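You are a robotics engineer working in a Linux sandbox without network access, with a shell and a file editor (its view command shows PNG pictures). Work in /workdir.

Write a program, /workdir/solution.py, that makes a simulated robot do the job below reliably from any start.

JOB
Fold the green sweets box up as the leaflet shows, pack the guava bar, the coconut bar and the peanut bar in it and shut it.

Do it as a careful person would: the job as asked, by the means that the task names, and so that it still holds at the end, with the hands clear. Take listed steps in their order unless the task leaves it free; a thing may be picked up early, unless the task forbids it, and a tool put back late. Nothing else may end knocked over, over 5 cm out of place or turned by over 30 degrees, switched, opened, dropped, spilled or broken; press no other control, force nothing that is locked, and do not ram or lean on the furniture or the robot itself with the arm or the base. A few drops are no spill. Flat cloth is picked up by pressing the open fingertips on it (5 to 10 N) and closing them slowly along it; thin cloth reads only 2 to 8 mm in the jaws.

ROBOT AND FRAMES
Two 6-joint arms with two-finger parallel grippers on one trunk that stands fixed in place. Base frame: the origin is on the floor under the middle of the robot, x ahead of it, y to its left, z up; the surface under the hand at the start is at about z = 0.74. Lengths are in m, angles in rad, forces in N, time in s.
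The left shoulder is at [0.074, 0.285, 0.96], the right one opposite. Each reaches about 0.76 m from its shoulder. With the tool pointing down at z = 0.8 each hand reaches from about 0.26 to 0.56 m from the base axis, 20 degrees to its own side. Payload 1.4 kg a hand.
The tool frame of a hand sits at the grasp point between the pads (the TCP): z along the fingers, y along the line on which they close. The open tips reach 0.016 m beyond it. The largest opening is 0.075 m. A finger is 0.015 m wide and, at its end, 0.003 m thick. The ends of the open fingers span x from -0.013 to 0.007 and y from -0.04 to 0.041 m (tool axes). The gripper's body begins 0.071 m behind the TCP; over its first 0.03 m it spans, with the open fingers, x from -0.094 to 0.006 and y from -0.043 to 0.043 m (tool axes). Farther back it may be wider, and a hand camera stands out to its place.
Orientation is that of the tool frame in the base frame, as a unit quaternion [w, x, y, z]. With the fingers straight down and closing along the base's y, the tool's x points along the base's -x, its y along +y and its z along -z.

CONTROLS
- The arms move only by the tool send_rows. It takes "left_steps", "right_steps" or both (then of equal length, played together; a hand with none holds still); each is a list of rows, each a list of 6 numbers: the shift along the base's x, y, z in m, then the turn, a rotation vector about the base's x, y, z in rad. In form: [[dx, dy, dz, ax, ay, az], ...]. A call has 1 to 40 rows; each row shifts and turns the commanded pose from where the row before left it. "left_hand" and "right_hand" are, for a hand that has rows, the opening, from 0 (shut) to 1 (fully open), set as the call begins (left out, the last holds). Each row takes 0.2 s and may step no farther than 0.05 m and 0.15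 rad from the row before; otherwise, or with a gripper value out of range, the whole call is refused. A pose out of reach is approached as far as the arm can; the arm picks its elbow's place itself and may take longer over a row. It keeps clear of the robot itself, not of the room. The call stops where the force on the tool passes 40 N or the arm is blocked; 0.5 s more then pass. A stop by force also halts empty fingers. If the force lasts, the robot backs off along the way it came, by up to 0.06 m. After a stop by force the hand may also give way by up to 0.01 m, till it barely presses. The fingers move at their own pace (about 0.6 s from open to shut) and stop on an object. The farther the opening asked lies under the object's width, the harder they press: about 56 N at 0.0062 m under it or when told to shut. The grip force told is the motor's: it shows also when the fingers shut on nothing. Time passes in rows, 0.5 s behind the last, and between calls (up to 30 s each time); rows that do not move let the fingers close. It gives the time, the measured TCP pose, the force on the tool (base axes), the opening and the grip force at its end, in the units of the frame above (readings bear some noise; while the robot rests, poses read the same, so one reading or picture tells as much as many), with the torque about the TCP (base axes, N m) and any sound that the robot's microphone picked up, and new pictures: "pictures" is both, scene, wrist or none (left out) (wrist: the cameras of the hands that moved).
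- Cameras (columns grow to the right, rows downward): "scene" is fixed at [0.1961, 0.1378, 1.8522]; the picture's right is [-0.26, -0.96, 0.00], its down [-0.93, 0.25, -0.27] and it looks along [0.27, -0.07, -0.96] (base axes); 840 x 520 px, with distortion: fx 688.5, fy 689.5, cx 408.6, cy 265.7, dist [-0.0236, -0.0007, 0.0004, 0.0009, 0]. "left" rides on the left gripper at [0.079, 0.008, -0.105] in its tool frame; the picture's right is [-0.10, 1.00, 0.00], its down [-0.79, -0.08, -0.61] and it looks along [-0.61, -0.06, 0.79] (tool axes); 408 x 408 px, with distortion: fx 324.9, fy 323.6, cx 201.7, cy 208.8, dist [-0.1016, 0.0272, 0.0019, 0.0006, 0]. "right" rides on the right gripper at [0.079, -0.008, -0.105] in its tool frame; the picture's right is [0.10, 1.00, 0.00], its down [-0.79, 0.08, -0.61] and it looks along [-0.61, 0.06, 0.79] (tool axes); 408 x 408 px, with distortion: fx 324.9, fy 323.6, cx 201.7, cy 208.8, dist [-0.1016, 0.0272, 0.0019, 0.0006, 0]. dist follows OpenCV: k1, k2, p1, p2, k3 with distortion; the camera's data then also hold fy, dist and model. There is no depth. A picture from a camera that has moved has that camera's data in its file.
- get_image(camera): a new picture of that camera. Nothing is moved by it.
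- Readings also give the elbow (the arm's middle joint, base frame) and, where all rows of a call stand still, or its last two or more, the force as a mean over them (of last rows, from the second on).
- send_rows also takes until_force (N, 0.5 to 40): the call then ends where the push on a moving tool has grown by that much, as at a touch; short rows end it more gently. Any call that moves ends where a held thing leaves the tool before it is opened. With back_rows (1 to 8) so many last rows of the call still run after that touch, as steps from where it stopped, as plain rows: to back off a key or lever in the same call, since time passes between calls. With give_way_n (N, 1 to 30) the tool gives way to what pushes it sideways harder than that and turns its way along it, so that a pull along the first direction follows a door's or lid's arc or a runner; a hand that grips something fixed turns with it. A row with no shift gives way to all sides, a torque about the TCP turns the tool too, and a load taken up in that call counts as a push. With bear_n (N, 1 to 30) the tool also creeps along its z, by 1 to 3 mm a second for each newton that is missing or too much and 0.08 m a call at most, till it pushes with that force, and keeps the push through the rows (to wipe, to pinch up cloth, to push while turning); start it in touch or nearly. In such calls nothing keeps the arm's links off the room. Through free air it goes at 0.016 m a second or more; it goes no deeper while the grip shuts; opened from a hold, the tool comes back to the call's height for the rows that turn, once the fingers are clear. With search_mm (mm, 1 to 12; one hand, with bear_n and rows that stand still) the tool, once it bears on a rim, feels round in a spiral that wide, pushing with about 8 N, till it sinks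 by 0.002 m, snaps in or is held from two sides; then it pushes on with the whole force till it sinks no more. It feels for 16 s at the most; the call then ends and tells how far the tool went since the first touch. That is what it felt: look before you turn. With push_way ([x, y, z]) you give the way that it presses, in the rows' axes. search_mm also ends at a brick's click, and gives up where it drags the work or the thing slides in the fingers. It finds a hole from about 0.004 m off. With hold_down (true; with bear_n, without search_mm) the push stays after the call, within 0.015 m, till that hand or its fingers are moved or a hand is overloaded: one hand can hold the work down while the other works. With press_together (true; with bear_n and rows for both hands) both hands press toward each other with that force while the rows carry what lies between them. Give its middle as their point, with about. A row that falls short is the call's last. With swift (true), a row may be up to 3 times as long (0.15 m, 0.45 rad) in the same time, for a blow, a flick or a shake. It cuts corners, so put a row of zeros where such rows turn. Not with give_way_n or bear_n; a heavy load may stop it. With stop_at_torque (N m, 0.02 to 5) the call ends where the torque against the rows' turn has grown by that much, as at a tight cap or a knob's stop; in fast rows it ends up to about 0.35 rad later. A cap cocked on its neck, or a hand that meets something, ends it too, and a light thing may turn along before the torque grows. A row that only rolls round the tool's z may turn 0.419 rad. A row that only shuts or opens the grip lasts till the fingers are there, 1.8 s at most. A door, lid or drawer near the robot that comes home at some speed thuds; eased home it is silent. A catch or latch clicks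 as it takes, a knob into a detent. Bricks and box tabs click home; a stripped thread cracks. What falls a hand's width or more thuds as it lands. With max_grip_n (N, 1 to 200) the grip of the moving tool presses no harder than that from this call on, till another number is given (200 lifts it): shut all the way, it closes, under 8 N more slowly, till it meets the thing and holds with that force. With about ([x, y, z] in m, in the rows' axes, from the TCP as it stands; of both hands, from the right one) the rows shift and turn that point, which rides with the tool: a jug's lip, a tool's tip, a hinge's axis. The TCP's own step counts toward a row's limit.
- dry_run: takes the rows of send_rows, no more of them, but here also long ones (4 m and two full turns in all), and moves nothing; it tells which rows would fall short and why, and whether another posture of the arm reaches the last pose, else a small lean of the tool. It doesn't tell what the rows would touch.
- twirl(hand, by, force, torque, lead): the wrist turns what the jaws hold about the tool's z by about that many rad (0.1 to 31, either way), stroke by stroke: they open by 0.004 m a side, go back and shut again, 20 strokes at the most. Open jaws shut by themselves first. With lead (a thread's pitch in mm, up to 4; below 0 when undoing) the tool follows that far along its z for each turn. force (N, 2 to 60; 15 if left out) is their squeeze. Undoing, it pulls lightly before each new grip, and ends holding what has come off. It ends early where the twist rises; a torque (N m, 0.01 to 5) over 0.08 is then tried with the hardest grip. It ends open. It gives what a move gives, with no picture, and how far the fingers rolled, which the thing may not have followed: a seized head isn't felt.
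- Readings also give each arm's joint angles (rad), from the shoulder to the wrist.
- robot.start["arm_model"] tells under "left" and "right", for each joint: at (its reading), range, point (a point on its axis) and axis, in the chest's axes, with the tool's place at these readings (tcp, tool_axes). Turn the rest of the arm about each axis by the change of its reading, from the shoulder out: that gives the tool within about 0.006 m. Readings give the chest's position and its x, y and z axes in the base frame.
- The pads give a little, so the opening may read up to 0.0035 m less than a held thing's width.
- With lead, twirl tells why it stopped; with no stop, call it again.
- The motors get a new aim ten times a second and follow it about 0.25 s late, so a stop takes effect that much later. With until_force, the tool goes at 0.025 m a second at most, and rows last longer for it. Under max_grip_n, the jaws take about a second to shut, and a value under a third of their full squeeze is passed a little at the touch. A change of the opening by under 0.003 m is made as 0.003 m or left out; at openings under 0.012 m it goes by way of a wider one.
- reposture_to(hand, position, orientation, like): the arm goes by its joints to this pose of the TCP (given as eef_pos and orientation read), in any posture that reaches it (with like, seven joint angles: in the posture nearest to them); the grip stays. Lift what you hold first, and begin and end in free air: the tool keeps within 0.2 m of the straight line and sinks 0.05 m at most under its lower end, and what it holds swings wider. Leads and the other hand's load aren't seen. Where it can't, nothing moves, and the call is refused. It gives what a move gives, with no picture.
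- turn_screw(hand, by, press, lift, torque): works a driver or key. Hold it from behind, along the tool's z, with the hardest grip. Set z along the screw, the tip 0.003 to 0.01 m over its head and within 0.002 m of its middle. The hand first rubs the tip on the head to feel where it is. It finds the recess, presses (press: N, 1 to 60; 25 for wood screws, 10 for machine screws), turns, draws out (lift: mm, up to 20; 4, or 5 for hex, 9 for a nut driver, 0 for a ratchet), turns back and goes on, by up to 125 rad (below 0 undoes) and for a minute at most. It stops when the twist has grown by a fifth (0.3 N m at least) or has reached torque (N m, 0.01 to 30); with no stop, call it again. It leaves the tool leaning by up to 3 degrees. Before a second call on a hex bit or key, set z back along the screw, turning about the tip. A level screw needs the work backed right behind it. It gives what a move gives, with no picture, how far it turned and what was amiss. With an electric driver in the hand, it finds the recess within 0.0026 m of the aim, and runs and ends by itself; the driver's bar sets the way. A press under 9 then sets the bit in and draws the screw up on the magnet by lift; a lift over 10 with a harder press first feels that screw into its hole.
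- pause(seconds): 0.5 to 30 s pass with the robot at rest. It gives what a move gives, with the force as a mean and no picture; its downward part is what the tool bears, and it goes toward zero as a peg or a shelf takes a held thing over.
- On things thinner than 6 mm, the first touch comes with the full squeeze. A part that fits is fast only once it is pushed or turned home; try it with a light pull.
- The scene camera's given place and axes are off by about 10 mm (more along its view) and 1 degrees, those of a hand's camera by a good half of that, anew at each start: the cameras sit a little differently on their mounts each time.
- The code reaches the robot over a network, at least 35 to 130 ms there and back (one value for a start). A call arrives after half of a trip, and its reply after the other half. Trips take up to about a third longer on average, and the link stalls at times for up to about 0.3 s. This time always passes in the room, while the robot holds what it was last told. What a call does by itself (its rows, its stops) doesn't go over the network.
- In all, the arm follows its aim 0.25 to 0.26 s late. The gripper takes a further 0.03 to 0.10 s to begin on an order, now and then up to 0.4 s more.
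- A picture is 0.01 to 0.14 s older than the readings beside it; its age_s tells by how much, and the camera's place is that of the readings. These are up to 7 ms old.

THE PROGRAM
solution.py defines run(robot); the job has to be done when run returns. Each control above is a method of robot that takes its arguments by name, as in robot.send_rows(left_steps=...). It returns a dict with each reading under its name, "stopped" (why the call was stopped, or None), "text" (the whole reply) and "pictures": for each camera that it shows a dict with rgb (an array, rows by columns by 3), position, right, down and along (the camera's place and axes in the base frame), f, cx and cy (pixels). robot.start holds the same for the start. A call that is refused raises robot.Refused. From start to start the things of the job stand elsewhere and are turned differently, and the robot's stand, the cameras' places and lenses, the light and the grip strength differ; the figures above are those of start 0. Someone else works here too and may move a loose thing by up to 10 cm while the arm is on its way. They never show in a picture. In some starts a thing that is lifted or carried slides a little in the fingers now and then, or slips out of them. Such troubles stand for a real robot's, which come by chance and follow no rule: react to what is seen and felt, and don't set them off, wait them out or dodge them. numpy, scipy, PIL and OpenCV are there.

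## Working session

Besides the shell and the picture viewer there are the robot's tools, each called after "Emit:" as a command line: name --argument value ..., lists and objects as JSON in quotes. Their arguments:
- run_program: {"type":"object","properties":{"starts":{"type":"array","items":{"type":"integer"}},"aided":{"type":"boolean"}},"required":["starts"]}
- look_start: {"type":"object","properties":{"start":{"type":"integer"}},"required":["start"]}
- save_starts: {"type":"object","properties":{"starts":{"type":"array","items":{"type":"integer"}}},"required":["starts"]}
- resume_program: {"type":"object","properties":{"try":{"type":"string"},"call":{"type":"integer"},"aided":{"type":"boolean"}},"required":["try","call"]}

Start 0 reads:
t: 0.0
left_eef_pos: [0.2724, 0.0307, 0.9804]
left_orientation: [0.005, 0.002, 1.0, -0.001]
left_ft_force: [-0.4, 0.4, -0.8]
left_moment: [-0.01, -0.03, 0.04]
left_gripper_width: 0.075
left_grip_force: 0.1
left_joint angles: [0.813, 0.38, 0.0, 1.365, 1.386, 1.578, 0.806]
left_elbow: [0.141, 0.2141, 1.205]
right_eef_pos: [0.2785, -0.1849, 1.0081]
right_orientation: [0.002, 0.001, 1.0, 0.003]
right_ft_force: [0.7, 0.6, 0.6]
right_moment: [0.06, 0.03, -0.01]
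right_gripper_width: 0.075
right_grip_force: 0.1
right_joint angles: [0.41, 0.054, 0.0, 1.658, 1.422, 1.566, 0.412]
right_elbow: [0.091, -0.286, 1.2241]
chest position: [-0.0001, -0.0001, 0.96]
chest axes: [[1.0, -0.0002, 0.0], [0.0002, 1.0, 0.0], [0.0, 0.0, 1.0]]
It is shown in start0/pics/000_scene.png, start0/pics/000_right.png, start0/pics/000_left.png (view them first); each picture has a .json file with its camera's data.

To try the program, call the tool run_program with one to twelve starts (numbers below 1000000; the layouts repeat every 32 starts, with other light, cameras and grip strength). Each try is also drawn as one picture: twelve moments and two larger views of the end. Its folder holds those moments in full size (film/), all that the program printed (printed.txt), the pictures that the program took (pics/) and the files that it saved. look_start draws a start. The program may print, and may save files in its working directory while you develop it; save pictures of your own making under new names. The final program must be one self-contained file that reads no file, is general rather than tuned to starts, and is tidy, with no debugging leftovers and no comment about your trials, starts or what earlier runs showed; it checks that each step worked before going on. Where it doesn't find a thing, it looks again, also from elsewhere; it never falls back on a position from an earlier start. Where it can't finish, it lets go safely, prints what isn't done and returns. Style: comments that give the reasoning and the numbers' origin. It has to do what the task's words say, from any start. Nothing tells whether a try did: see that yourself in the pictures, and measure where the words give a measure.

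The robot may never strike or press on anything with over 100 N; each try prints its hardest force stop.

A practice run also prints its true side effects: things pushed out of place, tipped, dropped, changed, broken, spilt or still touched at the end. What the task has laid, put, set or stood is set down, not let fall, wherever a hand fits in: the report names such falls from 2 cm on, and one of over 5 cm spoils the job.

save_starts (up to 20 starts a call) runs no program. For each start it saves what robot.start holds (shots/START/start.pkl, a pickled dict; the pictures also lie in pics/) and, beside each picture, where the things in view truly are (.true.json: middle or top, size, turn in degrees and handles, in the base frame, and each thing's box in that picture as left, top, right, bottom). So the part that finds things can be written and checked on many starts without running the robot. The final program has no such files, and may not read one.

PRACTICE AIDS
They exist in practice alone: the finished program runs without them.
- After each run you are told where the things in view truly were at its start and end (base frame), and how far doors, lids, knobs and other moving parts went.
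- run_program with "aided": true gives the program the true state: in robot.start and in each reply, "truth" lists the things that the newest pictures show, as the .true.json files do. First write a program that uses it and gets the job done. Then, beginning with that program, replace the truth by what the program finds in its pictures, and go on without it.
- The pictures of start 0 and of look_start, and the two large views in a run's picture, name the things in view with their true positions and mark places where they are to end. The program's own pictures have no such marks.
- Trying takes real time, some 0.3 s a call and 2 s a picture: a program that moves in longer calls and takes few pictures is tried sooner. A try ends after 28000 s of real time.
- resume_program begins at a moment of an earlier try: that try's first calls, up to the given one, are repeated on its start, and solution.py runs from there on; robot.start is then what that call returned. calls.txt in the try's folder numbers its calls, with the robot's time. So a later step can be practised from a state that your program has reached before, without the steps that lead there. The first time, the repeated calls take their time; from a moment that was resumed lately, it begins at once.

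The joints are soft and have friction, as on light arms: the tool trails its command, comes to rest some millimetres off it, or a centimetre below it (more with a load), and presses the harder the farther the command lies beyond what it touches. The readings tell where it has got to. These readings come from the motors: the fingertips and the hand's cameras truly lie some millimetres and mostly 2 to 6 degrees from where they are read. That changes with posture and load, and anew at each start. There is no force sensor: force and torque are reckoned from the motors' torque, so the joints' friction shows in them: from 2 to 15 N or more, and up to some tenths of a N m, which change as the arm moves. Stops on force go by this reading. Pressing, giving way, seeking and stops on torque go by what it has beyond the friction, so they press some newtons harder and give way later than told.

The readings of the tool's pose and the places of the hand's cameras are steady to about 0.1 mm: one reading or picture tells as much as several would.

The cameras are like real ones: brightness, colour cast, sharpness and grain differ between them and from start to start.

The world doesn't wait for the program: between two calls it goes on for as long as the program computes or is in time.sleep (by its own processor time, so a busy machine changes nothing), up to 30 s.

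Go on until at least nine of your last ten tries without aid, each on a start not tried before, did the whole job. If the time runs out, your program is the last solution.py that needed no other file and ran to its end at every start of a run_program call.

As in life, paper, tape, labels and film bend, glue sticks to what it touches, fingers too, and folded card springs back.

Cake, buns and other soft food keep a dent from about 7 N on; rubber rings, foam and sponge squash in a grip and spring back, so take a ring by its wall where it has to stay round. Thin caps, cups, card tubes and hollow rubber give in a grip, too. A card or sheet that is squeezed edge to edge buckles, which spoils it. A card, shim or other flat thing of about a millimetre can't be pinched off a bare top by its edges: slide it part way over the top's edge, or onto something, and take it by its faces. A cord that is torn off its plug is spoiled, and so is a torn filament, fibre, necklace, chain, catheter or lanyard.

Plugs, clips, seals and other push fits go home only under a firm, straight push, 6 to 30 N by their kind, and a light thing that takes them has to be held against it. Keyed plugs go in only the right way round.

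```bash
cd /workdir; ls -laR . | head -60; cat start0/pics/*.json; nproc; free -g; python3 -V; pip list 2>/dev/null
```

```text
.:
total 16
drwxr-xr-x  4 agent agent 4096 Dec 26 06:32 .
drwxr-xr-x 22 root  root  4096 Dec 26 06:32 ..
drwxr-xr-x  2 agent agent 4096 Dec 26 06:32 pics
drwxr-xr-x  3 agent agent 4096 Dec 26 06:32 start0

./pics:
total 8
drwxr-xr-x 2 agent agent 4096 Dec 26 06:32 .
drwxr-xr-x 4 agent agent 4096 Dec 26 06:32 ..

./start0:
total 12
drwxr-xr-x 3 agent agent 4096 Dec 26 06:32 .
drwxr-xr-x 4 agent agent 4096 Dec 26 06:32 ..
drwxr-xr-x 2 agent agent 4096 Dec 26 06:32 pics

./start0/pics:
total 1056
drwxr-xr-x 2 agent agent   4096 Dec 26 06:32 .
drwxr-xr-x 3 agent agent   4096 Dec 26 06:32 ..
-rw-r--r-- 1 agent agent    277 Jan  1  1970 000_left.json
-rw-r--r-- 1 agent agent 222212 Jan  1  1970 000_left.png
-rw-r--r-- 1 agent agent    273 Jan  1  1970 000_right.json
-rw-r--r-- 1 agent agent 282813 Jan  1  1970 000_right.png
-rw-r--r-- 1 agent agent    275 Jan  1  1970 000_scene.json
-rw-r--r-- 1 agent agent 548602 Jan  1  1970 000_scene.png
{"position": [0.1918, 0.0393, 1.085], "right": [0.1038, 0.9946, -0.0006], "down": [0.7807, -0.0811, 0.6196], "along": [0.6162, -0.0649, -0.7849], "f": 324.9, "cx": 201.7, "cy": 208.8, "fy": 323.6, "dist": [-0.1016, 0.0272, 0.0019, 0.0006, 0], "model": "radial", "age_s": 0.037}{"position": [0.1988, -0.1923, 1.112], "right": [-0.0955, 0.9955, 0.0074], "down": [0.786, 0.0708, 0.6142], "along": [0.6109, 0.0644, -0.789], "f": 324.9, "cx": 201.7, "cy": 208.8, "fy": 323.6, "dist": [-0.1016, 0.0272, 0.0019, 0.0006, 0], "model": "radial", "age_s": 0.04}{"position": [0.1961, 0.1378, 1.8522], "right": [-0.2622, -0.965, 0.0], "down": [-0.9279, 0.2521, -0.2746], "along": [0.265, -0.072, -0.9616], "f": 688.5, "cx": 408.6, "cy":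 265.7, "fy": 689.5, "dist": [-0.0236, -0.0007, 0.0004, 0.0009, 0], "model": "radial", "age_s": 0.039}2
               total        used        free      shared  buff/cache   available
Mem:               3           0           3           0           0           3
Swap:              0           0           0
Python 3.13.15
```

View /workdir/start0/pics/000_scene.png

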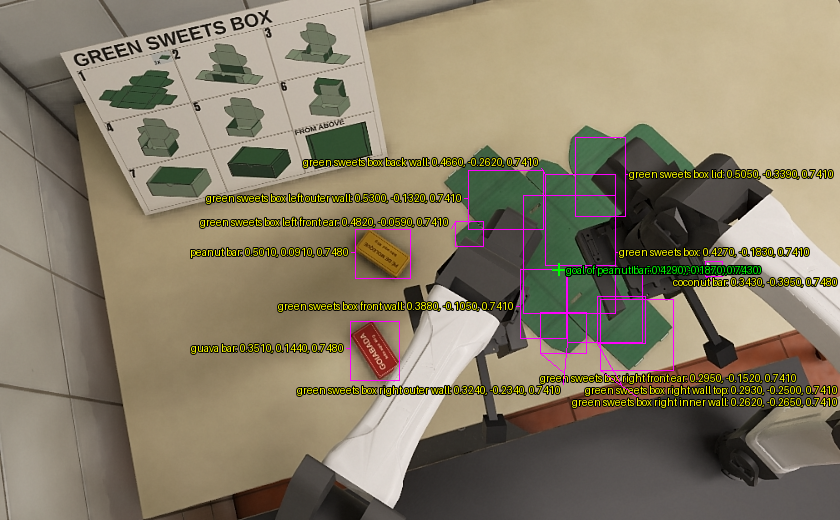

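View /workdir/start0/pics/000_right.png

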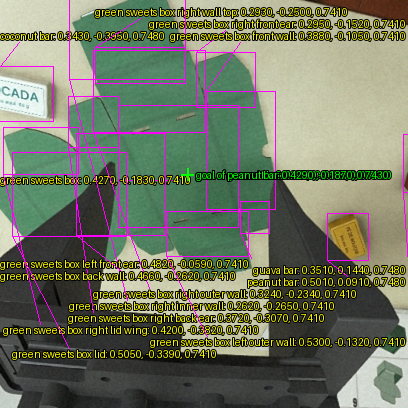

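View /workdir/start0/pics/000_left.png

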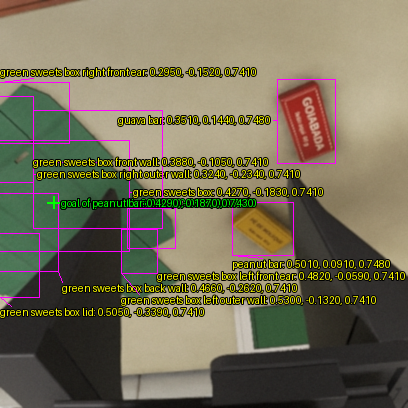

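Emit:
save_starts --starts '[0,1,2,3,4,5,6,7,8,9,10,11,12,13,14,15]'

```text
shots/0: start.pkl, pics/000_scene.true.json, pics/000_right.true.json, pics/000_left.true.json
shots/1: start.pkl, pics/000_scene.true.json, pics/000_right.true.json, pics/000_left.true.json
shots/2: start.pkl, pics/000_scene.true.json, pics/000_right.true.json, pics/000_left.true.json
shots/3: start.pkl, pics/000_scene.true.json, pics/000_right.true.json, pics/000_left.true.json
shots/4: start.pkl, pics/000_scene.true.json, pics/000_right.true.json, pics/000_left.true.json
shots/5: start.pkl, pics/000_scene.true.json, pics/000_right.true.json, pics/000_left.true.json
shots/6: start.pkl, pics/000_scene.true.json, pics/000_right.true.json, pics/000_left.true.json
shots/7: start.pkl, pics/000_scene.true.json, pics/000_right.true.json, pics/000_left.true.json
shots/8: start.pkl, pics/000_scene.true.json, pics/000_right.true.json, pics/000_left.true.json
shots/9: start.pkl, pics/000_scene.true.json, pics/000_right.true.json, pics/000_left.true.json
shots/10: start.pkl, pics/000_scene.true.json, pics/000_right.true.json, pics/000_left.true.json
shots/11: start.pkl, pics/000_scene.true.json, pics/000_right.true.json, pics/000_left.true.json
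shots/12: start.pkl, pics/000_scene.true.json, pics/000_right.true.json, pics/000_left.true.json
shots/13: start.pkl, pics/000_scene.true.json, pics/000_right.true.json, pics/000_left.true.json
shots/14: start.pkl, pics/000_scene.true.json, pics/000_right.true.json, pics/000_left.true.json
shots/15: start.pkl, pics/000_scene.true.json, pics/000_right.true.json, pics/000_left.true.json
```

Emit:
save_starts --starts '[16,17,18,19,20,21,22,23,24,25,26,27,28,29,30,31]'

```text
shots/16: start.pkl, pics/000_scene.true.json, pics/000_right.true.json, pics/000_left.true.json
shots/17: start.pkl, pics/000_scene.true.json, pics/000_right.true.json, pics/000_left.true.json
shots/18: start.pkl, pics/000_scene.true.json, pics/000_right.true.json, pics/000_left.true.json
shots/19: start.pkl, pics/000_scene.true.json, pics/000_right.true.json, pics/000_left.true.json
shots/20: start.pkl, pics/000_scene.true.json, pics/000_right.true.json, pics/000_left.true.json
shots/21: start.pkl, pics/000_scene.true.json, pics/000_right.true.json, pics/000_left.true.json
shots/22: start.pkl, pics/000_scene.true.json, pics/000_right.true.json, pics/000_left.true.json
shots/23: start.pkl, pics/000_scene.true.json, pics/000_right.true.json, pics/000_left.true.json
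shots/24: start.pkl, pics/000_scene.true.json, pics/000_right.true.json, pics/000_left.true.json
shots/25: start.pkl, pics/000_scene.true.json, pics/000_right.true.json, pics/000_left.true.json
shots/26: start.pkl, pics/000_scene.true.json, pics/000_right.true.json, pics/000_left.true.json
shots/27: start.pkl, pics/000_scene.true.json, pics/000_right.true.json, pics/000_left.true.json
shots/28: start.pkl, pics/000_scene.true.json, pics/000_right.true.json, pics/000_left.true.json
shots/29: start.pkl, pics/000_scene.true.json, pics/000_right.true.json, pics/000_left.true.json
shots/30: start.pkl, pics/000_scene.true.json, pics/000_right.true.json, pics/000_left.true.json
shots/31: start.pkl, pics/000_scene.true.json, pics/000_right.true.json, pics/000_left.true.json
```

```bash
cd /workdir; ls -R shots/0; cat shots/0/pics/000_scene.true.json; python3 -c "
import pickle,pprint
s=pickle.load(open('shots/0/start.pkl','rb'))
for k,v in s.items():
    if k=='pictures':
        for c,p in v.items(): print(c,{a:(b if a!='rgb' else b.shape) for a,b in p.items()})
    else: print(k,':',v)
"; python3 -c "
import numpy,scipy,cv2,PIL;print(numpy.__version__,scipy.__version__,cv2.__version__,PIL.__version__)
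import matplotlib"
```

```text
shots/0:
pics
start.pkl

shots/0/pics:
000_left.json
000_left.png
000_left.true.json
000_right.json
000_right.png
000_right.true.json
000_scene.json
000_scene.png
000_scene.true.json
{"time_s": 0.0, "things": [{"name": "green sweets box", "centre": [0.427, -0.183, 0.741], "size": [0.166, 0.113, 0.003], "yaw": -154.0, "tilt": 0, "foot_top_z": [0.74, 0.743], "box": [523, 195, 615, 313]}, {"name": "guava bar", "centre": [0.351, 0.144, 0.748], "size": [0.085, 0.042, 0.017], "yaw": 18.0, "tilt": 0, "foot_top_z": [0.74, 0.757], "box": [350, 321, 399, 380]}, {"name": "green sweets box inside", "top": [0.429, -0.187, 0.743], "size": [0.122, 0.086], "yaw": -154.0}, {"name": "coconut bar", "centre": [0.343, -0.395, 0.748], "size": [0.085, 0.042, 0.017], "yaw": 85.0, "tilt": 0, "foot_top_z": [0.74, 0.757], "box": [705, 261, 722, 276]}, {"name": "peanut bar", "centre": [0.501, 0.091, 0.748], "size": [0.085, 0.042, 0.017], "yaw": 39.0, "tilt": 0, "foot_top_z": [0.74, 0.757], "box": [355, 229, 410, 278]}, {"name": "green sweets box right front ear", "centre": [0.295, -0.152, 0.741], "handles": [[0.279, -0.164, 0.741]], "moves": "turns", "axis": [-0.45, 0.9, 0.0], "pivot": [0.316, -0.139, 0.741], "now": -0.0, "shut_open": [90.0, 0.0], "box": [540, 312, 586, 353]}, {"name": "green sweets box right wall top", "centre": [0.293, -0.25, 0.741], "moves": "turns", "axis": [-0.45, 0.9, 0.0], "pivot": [0.296, -0.248, 0.741], "now": 0.0, "shut_open": [90.0, 0.0], "box": [597, 296, 645, 343]}, {"name": "green sweets box right outer wall", "centre": [0.324, -0.234, 0.741], "moves": "turns", "axis": [-0.45, 0.9, 0.0], "pivot": [0.352, -0.22, 0.741], "now": -0.0, "shut_open": [90.0, 0.0], "box": [567, 267, 642, 342]}, {"name": "green sweets box right inner wall", "centre":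 [0.262, -0.265, 0.741], "handles": [[0.241, -0.275, 0.741]], "moves": "turns", "axis": [-0.45, 0.9, 0.0], "pivot": [0.29, -0.251, 0.741], "now": 0.0, "shut_open": [90.0, 0.0], "box": [600, 299, 673, 370]}, {"name": "green sweets box front wall", "centre": [0.388, -0.105, 0.741], "moves": "turns", "axis": [0.9, 0.45, 0.0], "pivot": [0.402, -0.132, 0.741], "now": 0.0, "shut_open": [90.0, 0.0], "box": [520, 269, 566, 338]}, {"name": "green sweets box right back ear", "centre": [0.372, -0.307, 0.741], "handles": [[0.352, -0.312, 0.741]], "moves": "turns", "axis": [-0.45, 0.9, 0.0], "pivot": [0.395, -0.298, 0.741], "now": 0.0, "shut_open": [90.0, 0.0]}, {"name": "green sweets box left front ear", "centre": [0.482, -0.059, 0.741], "handles": [[0.502, -0.054, 0.741]], "moves": "turns", "axis": [0.45, -0.9, 0.0], "pivot": [0.459, -0.068, 0.741], "now": -0.0, "shut_open": [90.0, 0.0], "box": [455, 221, 483, 246]}, {"name": "green sweets box back wall", "centre": [0.466, -0.262, 0.741], "moves": "turns", "axis": [-0.9, -0.45, 0.0], "pivot": [0.452, -0.234, 0.741], "now": -0.0, "shut_open": [90.0, 0.0], "box": [545, 174, 615, 265]}, {"name": "green sweets box right lid wing", "centre": [0.42, -0.382, 0.741], "handles": [[0.404, -0.402, 0.741]], "moves": "turns", "axis": [-0.45, 0.9, 0.0], "pivot": [0.439, -0.37, 0.741], "now": 0.0, "shut_open": [90.0, 0.0]}, {"name": "green sweets box left outer wall", "centre": [0.53, -0.132, 0.741], "moves": "turns", "axis": [0.45, -0.9, 0.0], "pivot": [0.502, -0.146, 0.741], "now": -0.0, "shut_open": [90.0, 0.0], "box": [468, 170, 543, 229]}, {"name": "green sweets box lid", "centre": [0.505, -0.339, 0.741], "moves": "turns", "axis": [-0.9, -0.45, 0.0], "pivot": [0.48, -0.29, 0.741], "now": -0.0, "shut_open": [90.0, 0.0], "box": [575, 137, 625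, 216]}]}stopped : None
text : t: 0.0
left_eef_pos: [0.2724, 0.0307, 0.9804]
left_orientation: [0.005, 0.002, 1.0, -0.001]
left_ft_force: [-0.4, 0.4, -0.8]
left_moment: [-0.01, -0.03, 0.04]
left_gripper_width: 0.075
left_grip_force: 0.1
left_joint angles: [0.813, 0.38, 0.0, 1.365, 1.386, 1.578, 0.806]
left_elbow: [0.141, 0.2141, 1.205]
right_eef_pos: [0.2785, -0.1849, 1.0081]
right_orientation: [0.002, 0.001, 1.0, 0.003]
right_ft_force: [0.7, 0.6, 0.6]
right_moment: [0.06, 0.03, -0.01]
right_gripper_width: 0.075
right_grip_force: 0.1
right_joint angles: [0.41, 0.054, 0.0, 1.658, 1.422, 1.566, 0.412]
right_elbow: [0.091, -0.286, 1.2241]
chest position: [-0.0001, -0.0001, 0.96]
chest axes: [[1.0, -0.0002, 0.0], [0.0002, 1.0, 0.0], [0.0, 0.0, 1.0]]
t : 0.0
left_eef_pos : [0.2724, 0.0307, 0.9804]
left_orientation : [0.005, 0.002, 1.0, -0.001]
left_ft_force : [-0.4, 0.4, -0.8]
left_moment : [-0.01, -0.03, 0.04]
left_gripper_width : 0.075
left_grip_force : 0.1
left_joint angles : [0.813, 0.38, 0.0, 1.365, 1.386, 1.578, 0.806]
left_elbow : [0.141, 0.2141, 1.205]
right_eef_pos : [0.2785, -0.1849, 1.0081]
right_orientation : [0.002, 0.001, 1.0, 0.003]
right_ft_force : [0.7, 0.6, 0.6]
right_moment : [0.06, 0.03, -0.01]
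right_gripper_width : 0.075
right_grip_force : 0.1
right_joint angles : [0.41, 0.054, 0.0, 1.658, 1.422, 1.566, 0.412]
right_elbow : [0.091, -0.286, 1.2241]
chest position : [-0.0001, -0.0001, 0.96]
chest axes : [[1.0, -0.0002, 0.0], [0.0002, 1.0, 0.0], [0.0, 0.0, 1.0]]
scene {'position': array([0.1961, 0.1378, 1.8522]), 'right': array([-0.2622, -0.965 ,  0.    ]), 'down': array([-0.9279,  0.2521, -0.2746]), 'along': array([ 0.265 , -0.072 , -0.9616]), 'f': 688.5, 'cx': 408.6, 'cy': 265.7, 'fy': 689.5, 'dist': array([-0.0236, -0.0007,  0.0004,  0.0009,  0.    ]), 'model': 'radial', 'age_s': 0.039, 'rgb': (520, 840, 3)}
right {'position': array([ 0.1988, -0.1923,  1.112 ]), 'right': array([-0.0955,  0.9955,  0.0074]), 'down': array([0.786 , 0.0708, 0.6142]), 'along': array([ 0.6109,  0.0644, -0.789 ]), 'f': 324.9, 'cx': 201.7, 'cy': 208.8, 'fy': 323.6, 'dist': array([-0.1016,  0.0272,  0.0019,  0.0006,  0.    ]), 'model': 'radial', 'age_s': 0.04, 'rgb': (408, 408, 3)}
left {'position': array([0.1918, 0.0393, 1.085 ]), 'right': array([ 1.038e-01,  9.946e-01, -6.000e-04]), 'down': array([ 0.7807, -0.0811,  0.6196]), 'along': array([ 0.6162, -0.0649, -0.7849]), 'f': 324.9, 'cx': 201.7, 'cy': 208.8, 'fy': 323.6, 'dist': array([-0.1016,  0.0272,  0.0019,  0.0006,  0.    ]), 'model': 'radial', 'age_s': 0.037, 'rgb': (408, 408, 3)}
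arm_model : {'left': {'at': [0.81297, 0.38118, 0.0, 1.3652, 1.38614, 1.5776, 0.80721], 'range': [[-2.58309, 3.01942], [-1.53589, 2.05949], [0.0, 0.0], [0.03491, 3.05433], [-1.53589, 1.53589], [0.03491, 3.10669], [-2.05949, 2.05949]], 'point': [[0.06, 0.3, -0.0409], [0.0737, 0.2855, 0.0], [0.0737, 0.2855, 0.0], [0.1412, 0.2141, 0.245], [0.3142, 0.0313, 0.2613], [0.3419, 0.0021, 0.1877], [0.3151, 0.0307, 0.152]], 'axis': [[0.0, 0.0, -1.0], [0.7264, 0.6873, 0.0], [0.0, 0.0, 0.0], [0.7264, 0.6873, 0.0], [0.7264, 0.6873, 0.0], [0.6873, -0.7264, 0.009], [-0.0112, 0.0018, 0.9999]], 'slides': [False, False, False, False, False, False, False], 'tcp': [0.2726, 0.0308, 0.0205], 'tool_axes': [[-0.9999, 0.0058, -0.0112], [0.0059, 1.0, -0.0017], [0.0112, -0.0018, -0.9999]]}, 'right': {'at': [0.4098, 0.05358, 0.0, 1.65876, 1.42314, 1.56504, 0.4112], 'range': [[-2.58309, 3.01942], [-1.53589, 2.05949], [0.0, 0.0], [0.03491, 3.05433], [-1.53589, 1.53589], [0.03491, 3.10669], [-2.05949, 2.05949]], 'point': [[0.06, -0.3, -0.0409], [0.0783, -0.292, 0.0], [0.0783, -0.292, 0.0], [0.0913, -0.2864, 0.2636], [0.3215, -0.1864, 0.2885], [0.3582, -0.1705, 0.2147], [0.3221, -0.1859, 0.1792]], 'axis': [[0.0, 0.0, 1.0], [-0.3985, 0.9172, 0.0], [0.0, 0.0, 0.0], [-0.3985, 0.9172, 0.0], [-0.3985, 0.9172, 0.0], [-0.9172, -0.3985, -0.0062], [0.0034, 0.0078, -1.0]], 'slides': [False, False, False, False, False, False, False], 'tcp': [0.2785, -0.1848, 0.048], 'tool_axes': [[-1.0, 0.0013, -0.0034], [0.0013, 1.0, 0.0078], [0.0034, 0.0078, -1.0]]}}
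2.3.5 1.16.1 4.12.0 12.3.0Traceback (most recent call last):
  File "<string>", line 3, in <module>
    import matplotlib
ModuleNotFoundError: No module named 'matplotlib'
```

```bash
cd /workdir; mkdir -p v; python3 -c "
import cv2,numpy as np
for g in range(4):
    ims=[]
    for s in range(g*8,g*8+8):
        im=cv2.imread(f'shots/{s}/pics/000_scene.png'); cv2.putText(im,str(s),(10,40),0,1.3,(0,0,255),3); ims.append(im)
    cv2.imwrite(f'v/m{g}.png',np.vstack([np.hstack(ims[i:i+2]) for i in range(0,8,2)]))
im=cv2.imread('shots/0/pics/000_scene.png')
cv2.imwrite('v/leaf.png',cv2.resize(im[0:230,50:400],None,fx=4,fy=4,interpolation=cv2.INTER_CUBIC))
"
```

```text
(no output)
```

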